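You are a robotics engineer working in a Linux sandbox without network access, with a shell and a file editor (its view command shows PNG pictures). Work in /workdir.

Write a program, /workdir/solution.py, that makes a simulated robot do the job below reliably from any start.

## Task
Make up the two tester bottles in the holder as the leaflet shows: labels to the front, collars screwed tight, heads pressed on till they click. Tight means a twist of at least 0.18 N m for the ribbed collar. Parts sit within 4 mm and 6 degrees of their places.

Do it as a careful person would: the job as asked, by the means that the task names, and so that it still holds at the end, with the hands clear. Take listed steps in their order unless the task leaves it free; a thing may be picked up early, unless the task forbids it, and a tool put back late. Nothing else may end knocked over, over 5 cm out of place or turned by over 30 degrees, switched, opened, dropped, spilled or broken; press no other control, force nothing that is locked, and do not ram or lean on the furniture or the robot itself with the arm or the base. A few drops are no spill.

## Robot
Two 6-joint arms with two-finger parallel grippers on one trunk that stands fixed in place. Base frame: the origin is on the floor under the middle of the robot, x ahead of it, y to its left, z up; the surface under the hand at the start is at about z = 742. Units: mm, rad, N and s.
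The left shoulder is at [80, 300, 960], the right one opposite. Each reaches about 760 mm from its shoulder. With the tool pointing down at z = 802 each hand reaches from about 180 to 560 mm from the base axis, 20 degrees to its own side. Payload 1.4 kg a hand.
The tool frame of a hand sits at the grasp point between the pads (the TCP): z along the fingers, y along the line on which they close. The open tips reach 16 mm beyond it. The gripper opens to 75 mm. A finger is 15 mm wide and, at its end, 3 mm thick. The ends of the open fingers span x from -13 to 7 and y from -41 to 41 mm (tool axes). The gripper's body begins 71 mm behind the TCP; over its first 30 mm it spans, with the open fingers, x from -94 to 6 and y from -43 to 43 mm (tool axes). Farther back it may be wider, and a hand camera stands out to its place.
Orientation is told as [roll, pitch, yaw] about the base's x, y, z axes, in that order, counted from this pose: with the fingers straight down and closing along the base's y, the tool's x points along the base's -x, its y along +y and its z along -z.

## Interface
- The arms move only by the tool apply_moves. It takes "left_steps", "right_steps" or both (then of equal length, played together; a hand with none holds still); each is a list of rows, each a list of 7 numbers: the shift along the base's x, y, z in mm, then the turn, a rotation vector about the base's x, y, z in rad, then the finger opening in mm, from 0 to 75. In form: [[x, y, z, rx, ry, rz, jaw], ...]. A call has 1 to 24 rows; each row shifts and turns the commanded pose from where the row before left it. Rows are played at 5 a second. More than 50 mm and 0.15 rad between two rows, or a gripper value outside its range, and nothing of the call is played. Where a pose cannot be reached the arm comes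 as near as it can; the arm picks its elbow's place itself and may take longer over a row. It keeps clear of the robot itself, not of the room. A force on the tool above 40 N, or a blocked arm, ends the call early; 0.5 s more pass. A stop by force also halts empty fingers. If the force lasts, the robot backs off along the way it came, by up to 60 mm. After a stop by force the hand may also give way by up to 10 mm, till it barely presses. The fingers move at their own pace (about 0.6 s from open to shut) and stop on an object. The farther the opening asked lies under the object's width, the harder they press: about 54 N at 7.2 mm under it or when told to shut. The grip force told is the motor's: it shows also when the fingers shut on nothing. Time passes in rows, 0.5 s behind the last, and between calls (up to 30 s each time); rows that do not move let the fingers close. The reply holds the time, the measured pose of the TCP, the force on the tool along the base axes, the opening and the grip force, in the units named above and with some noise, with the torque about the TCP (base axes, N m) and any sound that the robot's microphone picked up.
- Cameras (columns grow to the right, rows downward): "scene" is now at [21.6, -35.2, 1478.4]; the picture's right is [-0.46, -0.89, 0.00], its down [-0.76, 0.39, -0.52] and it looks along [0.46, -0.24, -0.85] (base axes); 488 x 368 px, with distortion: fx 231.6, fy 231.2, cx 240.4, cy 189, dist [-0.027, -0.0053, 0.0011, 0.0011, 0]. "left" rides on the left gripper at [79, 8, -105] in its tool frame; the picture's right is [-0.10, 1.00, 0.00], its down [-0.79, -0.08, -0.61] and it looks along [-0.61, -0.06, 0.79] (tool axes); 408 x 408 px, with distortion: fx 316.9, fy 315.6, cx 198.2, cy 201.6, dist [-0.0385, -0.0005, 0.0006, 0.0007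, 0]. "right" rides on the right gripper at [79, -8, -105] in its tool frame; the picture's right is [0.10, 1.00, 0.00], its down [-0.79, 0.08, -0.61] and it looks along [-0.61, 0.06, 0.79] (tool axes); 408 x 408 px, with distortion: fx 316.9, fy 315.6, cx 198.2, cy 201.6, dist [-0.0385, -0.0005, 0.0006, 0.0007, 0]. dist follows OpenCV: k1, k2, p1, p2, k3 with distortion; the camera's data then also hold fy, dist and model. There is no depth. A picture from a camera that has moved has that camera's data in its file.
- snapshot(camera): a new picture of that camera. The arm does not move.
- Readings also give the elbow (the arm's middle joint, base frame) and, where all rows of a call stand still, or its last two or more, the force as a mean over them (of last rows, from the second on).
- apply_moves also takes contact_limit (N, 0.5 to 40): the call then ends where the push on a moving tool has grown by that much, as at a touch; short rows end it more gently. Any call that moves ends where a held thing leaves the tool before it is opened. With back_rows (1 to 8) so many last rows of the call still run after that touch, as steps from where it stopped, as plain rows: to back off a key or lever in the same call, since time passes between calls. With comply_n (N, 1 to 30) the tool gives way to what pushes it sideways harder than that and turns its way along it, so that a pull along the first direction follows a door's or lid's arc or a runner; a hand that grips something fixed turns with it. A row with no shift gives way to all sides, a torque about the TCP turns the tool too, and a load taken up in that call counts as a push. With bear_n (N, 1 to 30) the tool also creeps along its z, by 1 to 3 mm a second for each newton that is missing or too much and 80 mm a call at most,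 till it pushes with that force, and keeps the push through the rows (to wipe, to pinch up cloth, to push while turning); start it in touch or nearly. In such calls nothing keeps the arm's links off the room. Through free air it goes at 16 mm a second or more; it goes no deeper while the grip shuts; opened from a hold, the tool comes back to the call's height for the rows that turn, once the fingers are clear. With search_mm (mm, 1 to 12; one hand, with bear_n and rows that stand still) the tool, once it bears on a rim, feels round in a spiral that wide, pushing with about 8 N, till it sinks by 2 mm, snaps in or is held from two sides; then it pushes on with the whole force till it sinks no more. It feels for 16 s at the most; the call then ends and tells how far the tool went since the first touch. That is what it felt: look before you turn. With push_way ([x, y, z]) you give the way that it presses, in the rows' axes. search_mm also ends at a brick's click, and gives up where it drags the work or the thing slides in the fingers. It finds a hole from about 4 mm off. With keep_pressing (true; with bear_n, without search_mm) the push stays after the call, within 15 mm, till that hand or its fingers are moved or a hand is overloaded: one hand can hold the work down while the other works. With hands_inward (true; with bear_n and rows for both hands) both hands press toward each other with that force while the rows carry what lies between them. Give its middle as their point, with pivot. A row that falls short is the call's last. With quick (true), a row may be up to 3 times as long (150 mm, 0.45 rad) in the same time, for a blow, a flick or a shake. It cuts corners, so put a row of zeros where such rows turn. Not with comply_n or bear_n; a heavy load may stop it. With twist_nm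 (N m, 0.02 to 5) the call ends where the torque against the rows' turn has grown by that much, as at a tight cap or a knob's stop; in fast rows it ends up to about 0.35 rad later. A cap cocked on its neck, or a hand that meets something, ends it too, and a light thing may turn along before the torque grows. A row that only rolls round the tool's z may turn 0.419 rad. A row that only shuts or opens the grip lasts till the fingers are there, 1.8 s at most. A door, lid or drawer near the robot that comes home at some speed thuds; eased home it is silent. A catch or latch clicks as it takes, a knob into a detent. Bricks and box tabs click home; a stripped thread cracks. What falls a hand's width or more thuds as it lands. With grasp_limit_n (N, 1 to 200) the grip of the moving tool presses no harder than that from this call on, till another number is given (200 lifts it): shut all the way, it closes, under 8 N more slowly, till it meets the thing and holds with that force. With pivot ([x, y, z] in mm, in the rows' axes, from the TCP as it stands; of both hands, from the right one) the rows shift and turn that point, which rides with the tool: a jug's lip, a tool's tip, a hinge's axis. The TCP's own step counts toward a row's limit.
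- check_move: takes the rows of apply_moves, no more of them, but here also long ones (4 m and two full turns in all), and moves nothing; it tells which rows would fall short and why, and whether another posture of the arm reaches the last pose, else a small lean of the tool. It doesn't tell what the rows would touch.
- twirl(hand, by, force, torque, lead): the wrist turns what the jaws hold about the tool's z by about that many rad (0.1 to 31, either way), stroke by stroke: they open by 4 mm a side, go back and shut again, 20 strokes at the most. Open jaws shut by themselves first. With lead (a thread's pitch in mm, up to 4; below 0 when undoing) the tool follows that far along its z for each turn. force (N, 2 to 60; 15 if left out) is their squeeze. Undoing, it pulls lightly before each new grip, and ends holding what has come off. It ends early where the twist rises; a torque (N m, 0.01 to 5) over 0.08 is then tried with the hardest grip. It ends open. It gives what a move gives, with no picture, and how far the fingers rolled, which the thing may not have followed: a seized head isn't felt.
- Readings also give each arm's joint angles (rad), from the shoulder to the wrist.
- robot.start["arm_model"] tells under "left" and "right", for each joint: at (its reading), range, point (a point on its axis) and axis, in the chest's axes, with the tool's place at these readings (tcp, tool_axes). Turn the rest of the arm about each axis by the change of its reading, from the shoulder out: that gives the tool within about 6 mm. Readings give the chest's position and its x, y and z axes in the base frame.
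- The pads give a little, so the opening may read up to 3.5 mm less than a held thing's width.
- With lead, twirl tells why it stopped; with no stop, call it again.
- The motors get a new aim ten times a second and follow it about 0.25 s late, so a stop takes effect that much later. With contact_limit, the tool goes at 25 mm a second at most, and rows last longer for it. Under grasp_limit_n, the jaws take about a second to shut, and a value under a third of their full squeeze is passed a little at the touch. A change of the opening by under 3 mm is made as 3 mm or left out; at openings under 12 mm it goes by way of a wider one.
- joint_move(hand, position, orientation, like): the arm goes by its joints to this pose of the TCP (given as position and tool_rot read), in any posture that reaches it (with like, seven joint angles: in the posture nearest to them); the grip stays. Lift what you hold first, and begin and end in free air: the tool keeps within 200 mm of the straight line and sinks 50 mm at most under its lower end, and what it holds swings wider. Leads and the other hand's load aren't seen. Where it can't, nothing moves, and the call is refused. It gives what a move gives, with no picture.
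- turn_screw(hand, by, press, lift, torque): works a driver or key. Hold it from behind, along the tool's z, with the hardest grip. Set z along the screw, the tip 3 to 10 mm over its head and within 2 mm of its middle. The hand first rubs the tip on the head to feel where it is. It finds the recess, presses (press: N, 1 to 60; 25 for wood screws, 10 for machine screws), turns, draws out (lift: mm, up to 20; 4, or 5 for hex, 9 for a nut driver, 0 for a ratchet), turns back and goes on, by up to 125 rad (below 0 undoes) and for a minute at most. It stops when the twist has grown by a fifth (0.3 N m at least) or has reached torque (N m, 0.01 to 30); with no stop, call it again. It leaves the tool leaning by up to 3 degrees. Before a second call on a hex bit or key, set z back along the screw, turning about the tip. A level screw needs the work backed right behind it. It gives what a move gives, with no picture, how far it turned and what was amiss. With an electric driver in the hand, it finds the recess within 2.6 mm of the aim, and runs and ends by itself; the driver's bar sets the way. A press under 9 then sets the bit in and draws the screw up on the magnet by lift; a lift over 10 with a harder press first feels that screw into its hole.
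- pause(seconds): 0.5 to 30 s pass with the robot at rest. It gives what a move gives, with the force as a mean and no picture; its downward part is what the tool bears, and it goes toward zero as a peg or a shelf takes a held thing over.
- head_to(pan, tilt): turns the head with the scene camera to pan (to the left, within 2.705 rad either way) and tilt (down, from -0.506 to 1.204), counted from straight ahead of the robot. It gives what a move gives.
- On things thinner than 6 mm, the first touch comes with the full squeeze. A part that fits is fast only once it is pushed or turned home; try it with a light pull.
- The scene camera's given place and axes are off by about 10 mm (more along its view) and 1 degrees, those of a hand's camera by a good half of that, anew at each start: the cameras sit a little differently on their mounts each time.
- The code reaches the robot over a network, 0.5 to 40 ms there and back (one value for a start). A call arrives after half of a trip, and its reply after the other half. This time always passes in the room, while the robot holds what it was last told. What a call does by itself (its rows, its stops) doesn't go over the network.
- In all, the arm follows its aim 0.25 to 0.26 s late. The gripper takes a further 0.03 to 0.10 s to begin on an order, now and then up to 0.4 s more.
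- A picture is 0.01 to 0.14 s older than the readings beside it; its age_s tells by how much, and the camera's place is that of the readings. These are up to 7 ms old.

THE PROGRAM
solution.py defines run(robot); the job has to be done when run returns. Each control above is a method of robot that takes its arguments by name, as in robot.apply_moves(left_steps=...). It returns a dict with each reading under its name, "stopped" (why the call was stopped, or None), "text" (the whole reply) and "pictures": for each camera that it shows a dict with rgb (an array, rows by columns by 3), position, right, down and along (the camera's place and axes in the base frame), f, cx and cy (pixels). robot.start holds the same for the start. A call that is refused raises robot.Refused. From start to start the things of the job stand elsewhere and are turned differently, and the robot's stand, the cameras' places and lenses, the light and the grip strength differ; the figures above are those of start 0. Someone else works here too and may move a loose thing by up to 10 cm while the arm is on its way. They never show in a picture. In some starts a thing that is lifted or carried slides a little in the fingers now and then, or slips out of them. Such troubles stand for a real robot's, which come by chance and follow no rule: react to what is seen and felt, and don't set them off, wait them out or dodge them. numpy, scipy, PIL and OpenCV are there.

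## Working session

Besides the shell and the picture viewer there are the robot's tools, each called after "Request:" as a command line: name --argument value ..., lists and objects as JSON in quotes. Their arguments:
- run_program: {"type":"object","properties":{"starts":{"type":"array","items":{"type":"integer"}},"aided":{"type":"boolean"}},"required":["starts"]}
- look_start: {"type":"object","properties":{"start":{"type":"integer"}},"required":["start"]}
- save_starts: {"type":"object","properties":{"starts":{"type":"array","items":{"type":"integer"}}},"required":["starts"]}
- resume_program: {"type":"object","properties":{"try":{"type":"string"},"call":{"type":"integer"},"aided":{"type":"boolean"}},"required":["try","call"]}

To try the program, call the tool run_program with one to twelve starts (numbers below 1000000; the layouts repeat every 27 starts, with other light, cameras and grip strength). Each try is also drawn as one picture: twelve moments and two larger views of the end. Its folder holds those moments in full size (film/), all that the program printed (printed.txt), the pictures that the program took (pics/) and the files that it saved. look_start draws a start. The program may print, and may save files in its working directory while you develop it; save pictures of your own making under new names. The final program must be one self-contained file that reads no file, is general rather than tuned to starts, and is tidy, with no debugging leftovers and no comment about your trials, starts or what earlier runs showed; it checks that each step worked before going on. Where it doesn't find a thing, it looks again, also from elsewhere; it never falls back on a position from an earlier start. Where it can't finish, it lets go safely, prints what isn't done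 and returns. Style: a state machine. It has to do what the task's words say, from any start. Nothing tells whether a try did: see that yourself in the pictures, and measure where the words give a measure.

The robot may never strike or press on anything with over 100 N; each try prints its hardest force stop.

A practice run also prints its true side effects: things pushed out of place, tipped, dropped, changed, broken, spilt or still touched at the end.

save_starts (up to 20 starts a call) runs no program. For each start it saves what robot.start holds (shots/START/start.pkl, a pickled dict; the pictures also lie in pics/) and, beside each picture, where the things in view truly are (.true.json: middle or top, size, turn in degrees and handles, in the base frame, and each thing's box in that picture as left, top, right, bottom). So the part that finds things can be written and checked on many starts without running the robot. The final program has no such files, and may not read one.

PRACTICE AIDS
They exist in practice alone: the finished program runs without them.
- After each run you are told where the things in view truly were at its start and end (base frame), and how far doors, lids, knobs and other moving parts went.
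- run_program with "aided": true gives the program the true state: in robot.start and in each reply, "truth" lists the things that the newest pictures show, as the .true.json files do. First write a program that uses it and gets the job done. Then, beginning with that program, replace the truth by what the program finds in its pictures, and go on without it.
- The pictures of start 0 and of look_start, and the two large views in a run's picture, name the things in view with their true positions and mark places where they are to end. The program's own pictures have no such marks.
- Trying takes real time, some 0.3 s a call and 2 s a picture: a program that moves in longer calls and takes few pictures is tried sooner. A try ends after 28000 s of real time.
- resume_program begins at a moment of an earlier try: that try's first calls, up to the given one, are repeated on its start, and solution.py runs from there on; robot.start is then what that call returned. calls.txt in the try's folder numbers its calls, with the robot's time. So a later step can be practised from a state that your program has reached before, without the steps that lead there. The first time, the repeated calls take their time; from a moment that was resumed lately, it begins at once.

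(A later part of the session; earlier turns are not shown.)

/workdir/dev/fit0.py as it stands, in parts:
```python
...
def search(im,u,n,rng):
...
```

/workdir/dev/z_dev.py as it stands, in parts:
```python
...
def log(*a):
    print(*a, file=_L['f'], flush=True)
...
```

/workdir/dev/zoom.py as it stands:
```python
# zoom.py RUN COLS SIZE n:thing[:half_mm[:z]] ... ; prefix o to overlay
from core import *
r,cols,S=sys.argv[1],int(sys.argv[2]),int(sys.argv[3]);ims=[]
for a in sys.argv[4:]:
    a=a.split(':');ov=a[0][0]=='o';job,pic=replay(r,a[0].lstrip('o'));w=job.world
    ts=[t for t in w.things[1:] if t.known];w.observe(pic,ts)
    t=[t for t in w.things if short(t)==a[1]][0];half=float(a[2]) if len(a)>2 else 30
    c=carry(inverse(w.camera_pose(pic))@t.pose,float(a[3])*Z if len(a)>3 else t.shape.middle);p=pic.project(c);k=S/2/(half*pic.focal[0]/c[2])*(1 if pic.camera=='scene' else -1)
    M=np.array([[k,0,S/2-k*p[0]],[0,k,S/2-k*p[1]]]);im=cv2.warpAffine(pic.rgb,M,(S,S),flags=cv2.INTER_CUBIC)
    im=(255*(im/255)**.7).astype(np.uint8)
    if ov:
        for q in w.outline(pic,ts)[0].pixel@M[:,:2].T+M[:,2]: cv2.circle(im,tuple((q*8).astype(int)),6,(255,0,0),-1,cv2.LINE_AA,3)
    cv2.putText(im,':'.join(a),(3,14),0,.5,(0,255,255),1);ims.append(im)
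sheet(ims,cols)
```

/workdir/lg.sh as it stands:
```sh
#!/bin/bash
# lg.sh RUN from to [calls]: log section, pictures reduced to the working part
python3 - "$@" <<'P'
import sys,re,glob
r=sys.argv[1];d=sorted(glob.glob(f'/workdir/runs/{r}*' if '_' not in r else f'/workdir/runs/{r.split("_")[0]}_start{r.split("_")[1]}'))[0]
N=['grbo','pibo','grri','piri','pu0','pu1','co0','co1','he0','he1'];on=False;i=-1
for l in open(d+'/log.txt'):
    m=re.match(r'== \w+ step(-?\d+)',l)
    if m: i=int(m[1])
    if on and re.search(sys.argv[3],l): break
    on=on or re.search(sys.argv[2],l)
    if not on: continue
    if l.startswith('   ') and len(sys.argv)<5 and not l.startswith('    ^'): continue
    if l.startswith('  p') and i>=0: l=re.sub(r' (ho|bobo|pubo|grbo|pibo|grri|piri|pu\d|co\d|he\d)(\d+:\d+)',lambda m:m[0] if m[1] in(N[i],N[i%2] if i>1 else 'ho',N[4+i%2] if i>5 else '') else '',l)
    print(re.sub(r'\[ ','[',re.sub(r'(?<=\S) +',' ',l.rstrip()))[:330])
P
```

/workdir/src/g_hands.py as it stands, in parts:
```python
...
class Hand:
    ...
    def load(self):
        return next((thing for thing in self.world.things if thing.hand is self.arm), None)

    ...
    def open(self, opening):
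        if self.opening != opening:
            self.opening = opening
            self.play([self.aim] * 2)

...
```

```bash
cd /workdir && f() { ./lg.sh $1 "$2" "$3" | sed -E 's/ T\[.*//; s/btilt/b/; s/inhand/in/' | cut -c1-130; }; f 025_10 'CARRY step5' 'CHOOSE'; f 025_16 'CARRY step6' 'CHOOSE'; for s in 5 7 8 9 10 11 12 15 16 17 18 23; do awk -v s=$s '/^== /{if(on)printf "%d ", n; on=/INSERT/; n=0} /^  p[0-9]/{if($1!=l)n++; l=$1} END{print " :" s}' runs/025_start$s/log.txt; done
```

```text
== CARRY step5 pump call209 cpu38
  p94 l pibo226:91 pu191:98 seat[3.3 -2.5 160.1] ax[-0.9 1.3] b0.1 in[-1.5 -0.1 5.7] a[-49.7 1.8]
  p95 r pu1196:57 seat[0.1 2.9 163.3] ax[0.1 -0.5] b0.1 in[-5.4 0.2 4.1] a[-49.6 -0.1]
  p95 r pu1196:56 seat[12.2 13. 169.1] ax[-3.8 -3.7] b0.1 in[-10.5 0.2 2.6] a[-46.9 -0.6]
  p96 l pibo226:91 pu188:97 seat[-0.4 2.3 163.4] ax[0.4 -0.3] b0.1 in[-5.3 0.2 4. ] a[-49.8 -0.1]
== INSERT step5 pump call215 cpu39
  p97 r pu1195:58 seat[-0.7 0.8 149.1] ax[0.3 -0. ] b0.1 in[-5.6 0.2 4.4] a[-49.7 -0.1]
  p97 r pu1189:58 seat[0. 1.3 153. ] ax[0.4 0.2] b0.1 in[-9.9 0.4 3.9] a[-49.9 -0.1]
  p98 l pibo220:91 pu1101:91 seat[-1. 0.1 149.5] ax[0.4 0.2] b0.1 in[-5.6 0.2 4.4] a[-49.9 -0.1]
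  p99 r pu1195:61 seat[0.8 0.7 149.2] ax[0.1 -0. ] b0.1 in[-5.8 0.3 4.7] a[-49.8 -0. ]
  p99 r pu1195:70 seat[-15.2 -13.3 148.9] ax[6.1 5.3] b0.1 in[-5.1 0.4 7.5] a[-53.3 0.8]
  p100 l pibo222:91 pu1101:86 seat[0.7 -0.5 150.3] ax[0.2 0.5] b0.1 in[-6.5 0.2 5.1] a[-50.1 0.3]
  p101 r pu1192:61 seat[-0.6 0.4 139.1] ax[0.3 0. ] b0.1 in[-6.3 0.3 5.4] a[-50.1 0.1]
  p101 r pu1177:50 seat[-0.6 0.4 139.1] ax[0.3 0. ] b0.1 in[-6.3 0.3 5.4] a[-50.1 0.1]
  p102 l pibo219:92 pu1102:83 seat[-0.7 0.4 138.9] ax[0.2 0. ] b0.1 in[-6.1 0.3 5.1] a[-50. 0.1]
  p103 r pibo103:82 pu1164:61 seat[-1.5 0.8 37.4] ax[0.5 0. ] b0.1 in[-5.7 0.3 4.8] a[-50. 0.1]
  p103 r pu1162:82 seat[-14.4 -10.1 34.8] ax[4.8 3.7] b0.1 in[-2.4 0.2 6. ] a[-52.5 0.7]
  p104 l pibo212:93 pu185:70 seat[-8.4 -5.2 34.9] ax[2.6 1.9] b0.1 in[-2.8 0.2 5.4] a[-51.4 0.4]
  p104 l pu167:78 seat[-8.4 0.7 34.1] ax[2.4 -0.3] b0.1 in[-2. 0.2 5.1] a[-50.7 -1.3]
  p105 r pibo100:83 pu1166:79 seat[-0.3 -0.6 39.4] ax[0.2 0. ] b0.1 in[-2.1 0.2 5.9] a[-51.5 0.4]
  p106 l pibo217:91 pu179:77 seat[1.9 1.2 39.4] ax[-0.7 -0.7] b0.1 in[-1.9 0.1 5.5] a[-51. 0.3]
  p106 l pu174:78 seat[3.7 2.8 39. ] ax[-1.4 -1.4] b0.1 in[-1.2 -0. 5.2] a[-50.6 0.2]
  p107 r pibo99:86 pu1172:87 seat[2.1 1.5 40. ] ax[-0.5 -0.7] b0.1 in[-1.4 0.1 5.6] a[-50.7 0.2]
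  p108 l pibo217:90 pu176:84 seat[1.4 1. 39.9] ax[-0.3 -0.5] b0.1 in[-1.2 0.1 5.4] a[-50.8 0.2]
  p109 r pibo98:87 pu1181:90 seat[2.6 0.7 39.8] ax[-0.8 -0.7] b0.1 in[-1.2 0.1 5.4] a[-50.4 0.2]
  p110 l pibo217:91 pu174:87 seat[1.9 0.2 39.8] ax[-0.5 -0.5] b0.1 in[-1.1 0.1 5.2] a[-50.5 0.2]
  p111 r pibo95:85 pu1159:91 seat[1.9 0.8 31.3] ax[-0.5 -0.4] b0.2 in[-0.9 0.1 5.2] a[-50.1 0.1]
  p112 l pibo214:91 pu172:73 seat[0.8 -0.2 31.4] ax[-0.2 -0.2] b0.2 in[-0.8 0.1 5. ] a[-50.3 0.2]
  p112 l pu174:72 seat[-0.3 -3. 31.7] ax[0.3 0.9] b0.2 in[-1.3 -0. 5.2] a[-50.8 0.7]
== RELEASE step5 pump call253 cpu45
  p113 l pibo206:88 pu186:75 seat[-3. 6.2 1.5] ax[1.2 -2.5] b0.2
  p113 l pu184:72 seat[-5.5 8.7 1.4] ax[2.5 -3.9] b0.2
  p114 r pibo74:84 pu1135:80 seat[1.7 0.4 0.7] ax[-0.7 -0.4] b0.2
== CARRY step6 collar call262 cpu48
  p117 r grbo214:87 pu082:84 co052:82 seat[1.1 1.7 64.3] ax[-2.1 -0.3] b0.1 in[-0.2 0.4 6.7] a[-42.9 -1.5]
  p118 l grbo53:86 pu0139:91 co0139:91 seat[-0.7 1.4 63.5] ax[1.4 -1.3] b0.1 in[0.4 -0.2 7. ] a[-45.1 -0.5]
  p119 r grbo214:87 pu082:85 co053:82 seat[-0.5 1.3 63.5] ax[1.4 -1.2] b0.1 in[0.2 -0.2 7.2] a[-45. -0.4]
== INSERT step6 collar call268 cpu49
  p120 l grbo61:83 pu0139:88 co0140:90 seat[-0.2 -0.2 55.4] ax[0.8 -0.5] b0.1 in[0.4 -0.2 7.2] a[-45.4 -0.5]
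  p121 r grbo214:88 pu082:83 co053:73 seat[-0.3 -0.1 55.5] ax[0.6 -0.4] b0.1 in[0.4 -0.2 7.2] a[-45.2 -0.5]
  p121 r co051:70 seat[-0.9 0.8 59. ] ax[3.1 -2.1] b0.1 in[-2.2 0.1 4.8] a[-47.1 -0.5]
  p122 l grbo66:87 pu0120:91 co0140:90 seat[-0.2 -0.3 46.4] ax[0.5 -0.2] b0.1 in[0.4 -0.3 7.2] a[-45.5 -0.4]
  p123 r grbo214:87 pu068:81 co052:75 seat[-0.4 -0.1 46.6] ax[0.4 0. ] b0.1 in[0.4 -0.2 7.2] a[-45.3 -0.2]
  p123 r co050:64 seat[0.8 -1. 49.2] ax[-7.3 6.5] b0.1 in[-1. -0.1 5.1] a[-38.5 0.6]
  p124 l grbo77:81 pu0101:96 co0140:91 seat[0.2 0.9 39.4] ax[0.5 -0.1] b0.1 in[0.4 -0.3 7.3] a[-45.5 -0.3]
  p125 r grbo214:88 pu055:75 co050:73 seat[-0.2 1.1 39.5] ax[0.5 0.1] b0.1 in[0.6 -0.2 7. ] a[-45.4 -0.2]
  p125 r co048:70 seat[0.3 1.4 42.8] ax[-0.5 1.5] b0.1 in[-2. 0.3 4.8] a[-44.4 0.4]
  p126 l grbo78:81 pu0100:97 co0140:91 seat[1. 1. 38.8] ax[0.3 -0. ] b0.1 in[0.6 -0.2 7.1] a[-45.5 -0.3]
  p127 r grbo214:88 pu055:76 co048:78 seat[1. 1. 38.9] ax[0.2 0.2] b0.1 in[0.6 -0.2 7. ] a[-45.4 -0.1]
  p127 r co047:72 seat[1.7 1.5 43.2] ax[-2.6 1. ] b0.1 in[-2.7 0.4 4.1] a[-43.7 -1.1]
  p128 l grbo83:78 pu096:97 co0140:89 seat[0.1 1.2 37.6] ax[0.4 0. ] b0.1 in[0.7 -0.2 7. ] a[-45.6 -0.1]
  p129 r grbo214:88 pu055:74 co048:76 seat[0.3 1.1 37.7] ax[0.3 0.3] b0.1 in[0.6 -0.2 7. ] a[-45.4 0.1]
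  p129 r co045:66 seat[1.1 1.4 42.5] ax[-3.6 2. ] b0.1 in[-3. 0.4 3.7] a[-42.7 -0.8]
  p130 l grbo82:80 pu097:95 co0140:91 seat[0.3 0.1 37.6] ax[0.1 -0.2] b0.0 in[0.5 -0.2 7.1] a[-45.5 -0.3]
  p131 r grbo214:88 pu055:75 co048:74 seat[0.1 0.2 37.7] ax[0.1 0. ] b0.0 in[0.6 -0.2 7. ] a[-45.4 -0.1]
  p131 r co043:69 seat[0.8 0.5 42.7] ax[-3.1 2.2] b0.0 in[-3. 0.4 3.5] a[-43. -0.2]
  p132 l grbo107:85 pu099:93 co0134:86 seat[-0.5 -0.2 30.4] ax[-0.2 -0.4] b0.1 in[0.5 -0.2 7. ] a[-45.5 -0.5]
  p133 r grbo214:88 pu046:75 co046:78 seat[-0.4 -0.3 30.4] ax[-0.2 -0.4] b0.1 in[0.5 -0.2 7. ] a[-45.5 -0.5]
  p133 r co045:71 seat[0.5 0.2 34. ] ax[-2.5 0.1] b0.1 in[-2.3 0.6 4.8] a[-44.2 -1.5]
  p134 l grbo152:91 pu0105:87 co0127:85 seat[0.7 -1.5 20.9] ax[-0.2 -0.1] b0.0 in[0.5 -0.2 7. ] a[-45.6 -0.6]
  p135 r grbo214:88 pu035:72 co042:80 seat[0.5 -1.4 21. ] ax[-0.4 0.2] b0.1 in[0.4 -0.2 6.9] a[-45.5 -0.5]
  p136 l grbo166:91 pu099:81 co0129:82 seat[0.5 0.1 19.4] ax[0.3 -0. ] b0.0 in[0.5 -0.2 7. ] a[-45.6 -0.4]
  p137 r grbo213:87 pu027:85 co039:71 seat[0.3 0.2 19.5] ax[0.2 0.3] b0.1 in[0.5 -0.2 6.8] a[-45.5 -0.3]
  p137 r co037:78 seat[0.9 0.2 23. ] ax[-3.1 3.4] b0.1 in[-2. 0.3 4.2] a[-42.6 0.4]
  p138 l grbo166:95 pu048:97 co0129:87 seat[0.3 0.2 10.7] ax[0.4 -0. ] b0.1 in[0.6 -0.2 6.8] a[-45.7 -0.3]
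  p139 r grbo186:88 co037:79 seat[0.3 0.2 10.8] ax[0.3 0.3] b0.1 in[0.6 -0.1 6.9] a[-45.6 -0.1]
== RELEASE step6 collar call304 cpu55
  p140 r grbo183:88 pu037:87 co072:98 seat[-0.3 0.2 6.4] ax[-0.8 -0.4] b0.2
  p141 l grbo57:84 pu056:91 co0111:95 seat[-0.2 0.2 6.3] ax[-0.8 -0.1] b0.3
6 8 4 4 10 10 12 12  :5
8 10 6 6 8 14 16 18  :7
4 10 4 4 10 8 12 12  :8
4 6 4 6 16 10 14 20  :9
6 4 4 4 10 16 14 16  :10
4 6 8 4 10 14 16 16  :11
6 6 4 4 12 16 12 12  :12
10 4 6 4 10 14 16 22  :15
4 4 4 4 16 10 20 20  :16
10 8 4 4 10 14 12 14  :17
8 4 4 4 14 8 18 12  :18
8 4 6 6 14 20 26 22  :23
```

```bash
cd /workdir/dev && python3 zoom.py 025_10 3 360 o95:pu1:75:110 95:pu1:75:110 o111:pu1:60:140; cat ../src/c_vision.py
```

```text
# -------------------------------------------------------------------------------------- vision

OPPONENTS = np.array([[1 / 3, 1 / 3, 1 / 3], [-0.5, 1, -0.5], [0.5, 0, -0.5]], np.float32)


def sample(image, pixels):
    flat = pixels.reshape(len(pixels), -1, 2).astype(np.float32)
    values = cv2.remap(image, flat, None, cv2.INTER_LINEAR, borderMode=cv2.BORDER_REPLICATE)
    return values.reshape(pixels.shape[:-1] + image.shape[2:])


class Picture:
    """One picture with its lens; points and rays are in the camera's frame."""

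    def __init__(self, camera, data):
        self.camera = camera
        left, _, right = np.linalg.svd(np.column_stack([data["right"], data["down"], data["along"]]))
        self.read_pose = pose(left @ right, data["position"])
        self.focal = np.array([data["f"], data.get("fy", data["f"])])
        self.centre = np.array([data["cx"], data["cy"]])
        self.distortion = np.array(data.get("dist", np.zeros(5)), float)
        self.size = np.array(data["rgb"].shape[1::-1])
        self.colour = cv2.GaussianBlur(np.asarray(data["rgb"], np.float32), (0, 0), 0.7)
        self.tone = np.log(self.colour + 12) @ OPPONENTS.T

    def distort(self, flat):
        k1, k2, p1, p2, k3 = self.distortion
        x, y = flat[..., 0], flat[..., 1]
        r2 = np.minimum(x * x + y * y, 3.0)
        scale = 1 + r2 * (k1 + r2 * (k2 + r2 * k3))
        return np.stack([x * scale + 2 * p1 * x * y + p2 * (r2 + 2 * x * x),
                         y * scale + 2 * p2 * x * y + p1 * (r2 + 2 * y * y)], -1)

    def project(self, points):
        flat = np.clip(points[..., :2] / np.maximum(points[..., 2:], 1e-3), -9, 9)
        return self.distort(flat) * self.focal + self.centre

    def rays(self, pixels):
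        flat = wanted = (pixels - self.centre) / self.focal
        for _ in range(6):
            flat = flat + wanted - self.distort(flat)
        return unit(np.concatenate([flat, np.ones_like(flat[..., :1])], -1))

    def shows(self, pixels, border=4):
        return np.all((pixels > border) & (pixels < self.size - 1 - border), -1)


def cast(bodies, eye, rays, shrink=0.0):
    """What each ray meets among (shape, pose) bodies: distance, paint, normal, and body and solid number."""
    depth, normal = np.full(len(rays), np.inf), np.zeros((len(rays), 3))
    paint, source = np.zeros(len(rays), int), np.full((len(rays), 2), -1)
    for body, (shape, T) in enumerate(bodies):
        local_eye, local_rays = carry(inverse(T), eye), rays @ T[:3, :3]
        enter, leave, _, _ = ray_span(shape.box, local_eye, local_rays)
        near = np.flatnonzero((enter < leave) & (leave > 0) & (enter < depth))
        for number, solid in enumerate(shape.solids if len(near) else ()):
            reach, facing = solid.hit(local_eye, local_rays[near], shrink)
            closer = reach < depth[near]
            rows = near[closer]
            depth[rows], normal[rows] = reach[closer], facing[closer] @ T[:3, :3].T
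            paint[rows], source[rows] = PAINT[solid.paint], (body, number)
    return depth, paint, normal, source


def lit(paint, normal):
    """The tone of painted faces under the light from above."""
    return PAINT_TONE[paint] + SKYLIGHT * (normal[..., 2:] - 1) * X


class Outline:
    """The edge points that some bodies should show in a picture, and the contrast due across each."""
    SPACING = 2.5

    def __init__(self, picture, camera, subjects, bodies, shadows=()):
        eye, to_camera = origin(camera), inverse(camera)
        edges = np.vstack([shape.edges for shape, _ in subjects])
        owner = np.concatenate([np.full(len(shape.edges), i) for i, (shape, _) in enumerate(subjects)])
        point = np.vstack([carry(T, shape.edges[:, :3]) for shape, T in subjects])
        tangent = np.vstack([shape.edges[:, 3:6] @ T[:3, :3].T for shape, T in subjects])
        rounding = edges[:, 6:7]
        across = np.cross(tangent, point - eye)
        sine = np.clip(rounding / (np.linalg.norm(across, axis=1, keepdims=True) + 1e-9), -1, 1)
        point = point + rounding * (unit(across) * np.sqrt(1 - sine ** 2) + np.cross(tangent, unit(across)) * sine)
        reach = np.linalg.norm(point - eye, axis=1)
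        across = np.cross(tangent, unit(point - eye))
        length = edges[:, 7] * np.linalg.norm(across, axis=1) * picture.focal[0] / reach
        chosen = np.arange(len(point)) * 0.618034 % 1 < length / self.SPACING
        keep = np.flatnonzero(chosen & picture.shows(picture.project(carry(to_camera, point))))
        keep = keep[cast(bodies, eye, unit(point[keep] - eye), shrink=0.6)[0] > reach[keep] - 0.5]

        ray, aside = unit(point[keep] - eye), unit(across[keep]) * np.maximum(1.3 / picture.focal[0], 0.8 / reach[keep, None])
        (depth_a, paint_a, normal_a, source_a), (depth_b, paint_b, normal_b, source_b) = (
            cast(bodies, eye, unit(ray + side * aside)) for side in (1, -1))
        apart = np.abs(np.minimum(depth_a, 1e4) - np.minimum(depth_b, 1e4)) > 8
        creased = np.sum(normal_a * normal_b, 1) < 0.6
        one_solid = np.all(source_a == source_b, 1)
        real = ((paint_a != paint_b) | apart | creased) & ~(one_solid & (rounding[keep, 0] != 0))
        real &= np.minimum(depth_a, depth_b) > reach[keep] - 25
        contrast = lit(paint_a, normal_a) - lit(paint_b, normal_b)
        keep = keep[real]

        self.picture, self.owner, self.reach = picture, owner[keep], reach[keep]
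        self.contrast = contrast[real]
        self.variance = (PAINT_SPREAD[paint_a] ** 2 + PAINT_SPREAD[paint_b] ** 2)[real] + (0.3 * self.contrast) ** 2
        for shadow in shadows:
            self.variance[:, 0] += 2 * np.exp(-np.sum((point[keep] - shadow) ** 2, 1) / 22 ** 2)
        self.outward = np.where(depth_a > depth_b, 1.0, -1.0)[real] * ~one_solid[real]
        local = carry(to_camera, point[keep])
        self.pixel = picture.project(local)
        by_shift = np.stack([picture.project(local + 0.01 * axis) - self.pixel for axis in camera[:3, :3]], -1) * 100
        self.by_twist = np.concatenate([np.cross(point[keep, None], by_shift), by_shift], -1)
        self.along = unit(np.einsum("nij,nj->ni", by_shift, tangent[keep]))
        self.normal = self.along[:, ::-1] * [1, -1]

    def __len__(self):
        return len(self.owner)

    def rough_match(self, rows, pixels, blur):
        """How well each trial placing of some edge points shows their contrast in a blurred picture."""
        tone = cv2.GaussianBlur(self.picture.tone, (0, 0), blur)
        probe = self.normal[rows] * (blur + 0.5)
        telling = self.contrast[rows] / self.variance[rows]
        vague = 1 / (np.sum(telling * self.contrast[rows], 1) + 1)
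        seen = sample(tone, pixels + probe) - sample(tone, pixels - probe)
        return np.tanh(vague * (3 * np.einsum("knc,nc->kn", seen, telling) + 7 * vague * np.abs(seen[..., 0])))

    def crossings(self, width):
        """The picture's edges within width of each point, along its normal: offsets and their merit."""
        steps = np.arange(-width - 2, width + 2.1, 0.5)
        line = self.pixel[:, None] + steps[:, None] * self.normal[:, None]
        colour = np.mean([sample(self.picture.colour, line + k * self.along[:, None]) for k in (-1.2, 0, 1.2)], 0)
        slope = np.linalg.norm(colour[:, 2:] - colour[:, :-2], axis=2)
        before, here, after = slope[:, 2:-4], slope[:, 3:-3], slope[:, 4:-2]
        offset = steps[4:-4] + 0.25 * np.clip((before - after) / (before - 2 * here + after - 1e-6), -1, 1)
        tone = np.log(colour + 12) @ OPPONENTS.T
        seen = tone[:, 8:] - tone[:, :-8]
        misfit = np.sum((seen - 0.8 * self.contrast[:, None]) ** 2 / self.variance[:, None], 2)
        strongest = cv2.dilate(here, np.ones((1, 13)))
        merit = here ** 2 / (here ** 2 + 16) * here / (strongest + 1e-6) / (1 + (misfit / 7) ** 2)
        return offset, merit * ((here >= before) & (here > after))
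```

View /tmp/m.png

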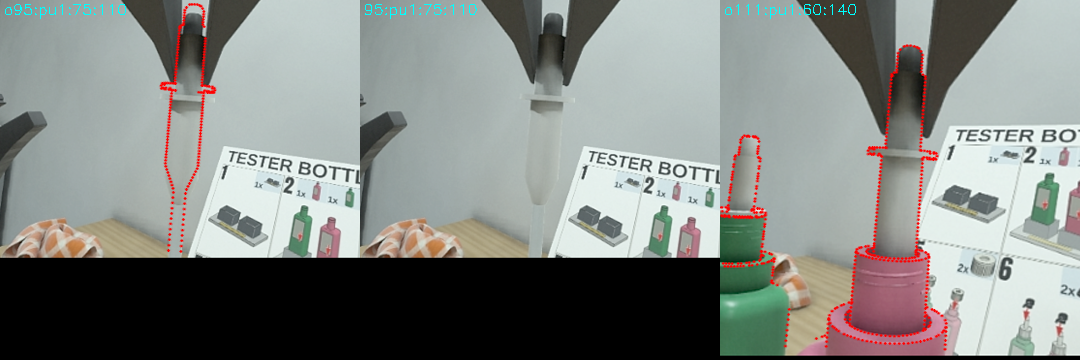

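```bash
cd /workdir && python3 - <<'P'
import pickle
last=None
for n in range(196,250,2):
    cam,_,T=pickle.load(open(f'/workdir/runs/025_start11/st/p{n}.pkl','rb'))
    s=[(x['name'][-6:],x['centre'][2],x['yaw'],x['tilt']) for x in T if x['centre'][1]<-30 and x['centre'][1]>-120 and ('head' in x['name'] or 'pink bot' in x['name'] or x['name']=='pump')]
    if s!=last: print(n,s)
    last=s
P
sed -n 681,686p runs/025_start11/log.txt | sed -E 's/ +/ /g' | cut -c1-170; grep -A3 -m2 "grasp_limit_n': 25" runs/025_start11/log.txt | sed -E 's/ +/ /g' | cut -c1-170
```

```text
196 [('bottle', 825.0, -86.0, 0), ('pump', 849.0, -53.0, 0), ('p head', 956.0, 65.0, 3)]
198 [('bottle', 825.0, -84.0, 0), ('pump', 849.0, -52.0, 0), ('p head', 945.0, 64.0, 4)]
202 [('bottle', 825.0, -84.0, 1), ('pump', 850.0, -51.0, 1), ('p head', 944.0, 65.0, 2)]
204 [('bottle', 864.0, -96.0, 5), ('pump', 887.0, -64.0, 5), ('p head', 981.0, 53.0, 8)]
206 [('bottle', 861.0, -95.0, 7), ('pump', 882.0, -64.0, 7), ('p head', 975.0, 52.0, 4)]
208 [('bottle', 860.0, -93.0, 10), ('pump', 880.0, -64.0, 9), ('p head', 974.0, 52.0, 7)]
210 [('bottle', 860.0, -92.0, 11), ('pump', 880.0, -63.0, 10), ('p head', 974.0, 53.0, 7)]
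212 [('bottle', 860.0, -90.0, 11), ('pump', 880.0, -63.0, 10), ('p head', 974.0, 53.0, 7)]
214 [('bottle', 860.0, -89.0, 11), ('pump', 881.0, -63.0, 10), ('p head', 974.0, 53.0, 7)]
216 [('bottle', 862.0, -88.0, 15), ('pump', 883.0, -66.0, 14), ('p head', 976.0, 48.0, 9)]
218 [('bottle', 860.0, -86.0, 7), ('pump', 881.0, -63.0, 7), ('p head', 974.0, 56.0, 10)]
220 [('bottle', 861.0, -85.0, 1), ('pump', 883.0, -62.0, 2), ('p head', 977.0, 58.0, 4)]
224 [('bottle', 861.0, -85.0, 1), ('pump', 883.0, -61.0, 2), ('p head', 977.0, 58.0, 4)]
228 [('bottle', 865.0, -74.0, 3), ('pump', 889.0, -62.0, 3), ('p head', 984.0, 55.0, 1)]
230 [('bottle', 861.0, -73.0, 10), ('pump', 882.0, -62.0, 8), ('p head', 976.0, 56.0, 5)]
232 [('bottle', 860.0, -73.0, 4), ('pump', 881.0, -62.0, 4), ('p head', 975.0, 56.0, 2)]
234 [('bottle', 860.0, -73.0, 5), ('pump', 881.0, -61.0, 5), ('p head', 975.0, 56.0, 5)]
236 [('bottle', 860.0, -73.0, 3), ('pump', 881.0, -61.0, 3), ('p head', 976.0, 56.0, 5)]
238 [('bottle', 861.0, -84.0, 11), ('pump', 885.0, -61.0, 11), ('p head', 979.0, 57.0, 4)]
240 [('bottle', 844.0, -84.0, 16), ('pump', 868.0, -62.0, 16), ('p head', 960.0, 57.0, 1)]
242 [('bottle', 838.0, -84.0, 15), ('pump', 862.0, -62.0, 15), ('p head', 955.0, 56.0, 2)]
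244 [('bottle', 833.0, -83.0, 17), ('pump', 857.0, -61.0, 17), ('p head', 949.0, 57.0, 1)]
246 [('bottle', 831.0, -83.0, 18), ('pump', 855.0, -61.0, 18), ('p head', 947.0, 57.0, 3)]
248 [('bottle', 835.0, -83.0, 16), ('pump', 859.0, -61.0, 16), ('p head', 952.0, 57.0, 2)]
== CARRY step9 head call536 cpu89
 c537 t754 r n7 d[-3.1 0.6 -2.6] r[ -1.3 3.9 -19.4] j0 -> [475.9 -72.6 989.7] F[-1.8 -1.7 4.7] M[0.08, -0.02, 0.04] g23.0/29.2 
 lag [-11.6 -5.9 -13.2] [ 4.3 12.6 -1.7 66.3 8.1 7. ]
 c538 t755 r n2 d[-11.5 -6.3 -12.9] r[-2.5 3.6 -0.4] j0 -> [474.5 -75. 985.5] F[-1.3 -2.4 10. ] M[0.17, -0.03, 0.04] g23.0/29.5 
 lag [-10.1 -3.9 -8.7] [ -0.9 -3.8 16.3 33. -16. -5.9]
!! Trouble the right arm is held up
 c48 t75 l n3 d[0. 0. 0.] r[0. 0. 0.] j0 {'grasp_limit_n': 25} -> [484.8 159.8 884.5] F[-2.1 1.8 -0.4] M[-0.02, 0.01, 0.03] g21.3/20.4 
 c49 t77 l n4 d[ 0.3 0.2 24.5] r[ 0.1 0. -0. ] j0 -> [485. 159.7 907.5] F[-0.2 0.6 -2.2] M[-0.03, -0.04, -0.01] g21.3/19.9 
 lag [0. 0.4 2. ] [-1. -3. -3.2 4.6 -0.6 -0.1]
== CARRY step0 green bottle call49 cpu14
--
 c76 t113 l n3 d[0. 0. 0.] r[0. 0. 0.] j0 {'grasp_limit_n': 25} -> [470.5 235.3 882.7] F[ 0. -1.1 0.3] M[0.02, 0.01, 0.01] g21.7/20.8 
 c77 t114 l n4 d[ 0.5 -0.2 24.8] r[ 0.1 -0.1 -0.1] j0 -> [471.7 234.9 905.7] F[-0.7 -0.5 -2.1] M[-0.04, -0.05, 0.01] g21.7/20.7 
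 lag [-0.8 0.5 1.9] [-0.7 -7.2 1.7 3.5 0.2 0.6]
== CARRY step1 pink bottle call77 cpu19
```

```bash
cd /workdir && cat > dev/sl.py <<'P'
# in-hand shifts (accepted) and errors against the truth
import re,sys,glob,numpy as np
pad={0:(-2,4),1:(0,9),2:(-1,6),3:(-1,7),4:(-1,6)}
for d in sorted(sum((glob.glob(f'/workdir/runs/{a}_start*') for a in sys.argv[1:]),[])):
    S={};E={};lp=None
    for l in open(d+'/log.txt'):
        m=re.match(r'== (\w+) step(\d+)',l)
        if m: st=int(m[2])
        m=re.search(r'inhand\[(.*?)\] a\[(.*?)\]',l)
        if m and l.split()[0]!=lp:
            lp=l.split()[0];S.setdefault(st,[]).append([*map(float,m[1].split()),*map(float,m[2].split())])
            T=[np.array(x.split(),float) for x in re.findall(r' T\[(.*?)\]',l)]
            if len(T)==2 and len(S[st])>2: E.setdefault(st,[]).append(T[0]-T[1])
    o=[]
    for k,v in S.items():
        v=np.array(v);dx=np.abs(v[:,[0,2]]-pad[k//2]).max();lean=np.degrees(np.arcsin(np.clip(-v[:,3]/57.3,-1,1)))
        e=np.array(E.get(k,[[0,0,0]]));e=e[np.abs(e).max(1).argmax()]
        if dx>3.2 or np.ptp(lean)>7 or np.abs(e).max()>3: o.append(f'{k}: x{v[:,0].min():.0f}..{v[:,0].max():.0f} z{v[:,2].min():.0f}..{v[:,2].max():.0f} l{lean.min():.0f}..{lean.max():.0f} e{e.round().astype(int)}')
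    print(d[14:],' | '.join(o))
P
python3 dev/sl.py 025
```

```text
025_start10 5: x-6..-1 z4..6 l60..64 e[3 0 7]
025_start11 5: x-1..2 z2..7 l45..51 e[4 1 3] | 9: x-14..-0 z5..10 l33..53 e[-6 16 47]
025_start12 1: x-3..-1 z3..10 l29..30 e[ 5 -2 -4] | 4: x-2..0 z7..8 l60..61 e[ 1  0 -3]
025_start15 1: x-4..-3 z2..9 l60..61 e[ 3  0 -2]
025_start16 0: x-1..2 z0..3 l40..40 e[ 0 -1  0]
025_start17 0: x-3..-3 z3..4 l40..40 e[0 3 0]
025_start18 0: x-4..-2 z5..9 l39..40 e[ 2  0 -2] | 1: x-6..-5 z6..7 l39..40 e[ 3 -1 -2] | 4: x-0..3 z6..9 l60..61 e[-5 -2 -2]
025_start23 6: x-4..0 z3..7 l41..46 e[0 2 5]
025_start5 6: x-0..0 z6..7 l40..41 e[ 46 223 213]
025_start7 
025_start8 5: x0..1 z4..5 l50..50 e[0 0 3]
025_start9 1: x-2..-1 z4..7 l39..40 e[ 1 -2 -3]
```

```bash
cd /workdir && rm -rf src_v2 && cp -r src src_v2 && sed -n 8,135p src/a_geometry.py | grep -v '^$' | head -110
```

```text
"""
import collections
import functools
import itertools
from dataclasses import dataclass
from enum import Enum, auto
import cv2
import numpy as np
from scipy.sparse.csgraph import dijkstra
from scipy.spatial import ConvexHull
from scipy.spatial.transform import Rotation
# ------------------------------------------------------------------------------------ geometry
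DEG = np.pi / 180
X, Y, Z = np.eye(3)
def unit(v):
    return v / (np.linalg.norm(v, axis=-1, keepdims=True) + 1e-12)
def wrap(angle):
    return (angle + np.pi) % (2 * np.pi) - np.pi
def angle_between(a, b):
    return np.arccos(np.clip(np.sum(unit(a) * unit(b), -1), -1, 1))
def pose(axes=np.eye(3), at=(0, 0, 0)):
    result = np.zeros(np.broadcast_shapes(np.shape(axes)[:-2], np.shape(at)[:-1]) + (4, 4))
    result[..., :3, :3], result[..., :3, 3], result[..., 3, 3] = axes, at, 1
    return result
def shift(by):
    return pose(at=by)
def turn(axis, angle):
    """Pose, or poses for many angles, turned about a unit axis through the origin."""
    k, angle = np.cross(np.eye(3), axis), np.asarray(angle, float)[..., None, None]
    return pose(np.eye(3) + np.sin(angle) * k + (1 - np.cos(angle)) * (k @ k))
def turn_about(point, axis, angle):
    return shift(point) @ turn(axis, angle) @ shift(-point)
def origin(T):
    return T[..., :3, 3]
def z_axis(T):
    return T[..., :3, 2]
def heading(T):
    return np.arctan2(T[..., 1, 0], T[..., 0, 0])
def tilt(T):
    return angle_between(z_axis(T), Z)
def inverse(T):
    axes = np.swapaxes(T[..., :3, :3], -1, -2)
    return pose(axes, -(axes @ T[..., :3, 3:])[..., 0])
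def carry(T, points):
    """The points of frame T, or of many frames, in the outer frame."""
    points = np.asarray(points, float)
    at = origin(T) if points.ndim == 1 else origin(T)[..., None, :]
    return points @ np.swapaxes(T[..., :3, :3], -1, -2) + at
def from_twist(twist):
    return pose(Rotation.from_rotvec(twist[..., :3]).as_matrix(), twist[..., 3:])
def to_twist(T):
    return np.concatenate([Rotation.from_matrix(T[..., :3, :3]).as_rotvec(), origin(T)], -1)
def step_between(start, end):
    """Turn and shift from one pose to another, both along the outer axes."""
    return np.concatenate([to_twist(end @ inverse(start))[..., :3], origin(end) - origin(start)], -1)
def stepped(start, step):
    return pose((from_twist(step) @ start)[..., :3, :3], origin(start) + step[..., 3:])
def aligned(T, direction, about=None):
    """T, turned the shortest way about a point so that its z runs along the direction."""
    axis = unit(np.cross(z_axis(T), direction) + 1e-9 * T[:3, 0])
    return turn_about(origin(T) if about is None else about, axis, angle_between(z_axis(T), direction)) @ T
def adjoint(T):
    """Maps a small twist in frame T to the twist about the outer origin."""
    axes = T[:3, :3]
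    return np.block([[axes, np.zeros((3, 3))], [np.cross(origin(T), axes.T).T, axes]])
def spread(degrees, mm):
    """Standard deviations of a twist."""
    return np.concatenate([np.ones(3) * degrees * DEG, np.ones(3) * mm])
# ---------------------------------------------------------------------------------- kinematics
POINTING_DOWN = pose(np.diag([-1.0, 1.0, -1.0]))
SHOULDER_AXIS, SHOULDER_OFFSET = np.array([60.0, 300.0, 960.0]), 20.0
UPPER_ARM, FOREARM, FOREARM_CRANK, WRIST_LINK = 264.0, 252.2, 0.2402, 74.0
WRIST_IN_TOOL = np.array([-44.4, 0.0, -166.2])
JOINT_LOW = np.array([-2.583, -1.536, 0.5, -1.536, 0.035, -2.059])
JOINT_HIGH = np.array([3.019, 2.059, 3.054, 1.536, 3.107, 2.059])
LINK_KG = np.array([1.4, 1.0, 0.45, 0.4, 0.7])
def leaning(azimuth, lean):
    """Tool orientation whose fingers lean from straight down toward an azimuth."""
    return turn(Z, azimuth) @ turn(Y, -np.asarray(lean)) @ POINTING_DOWN
```

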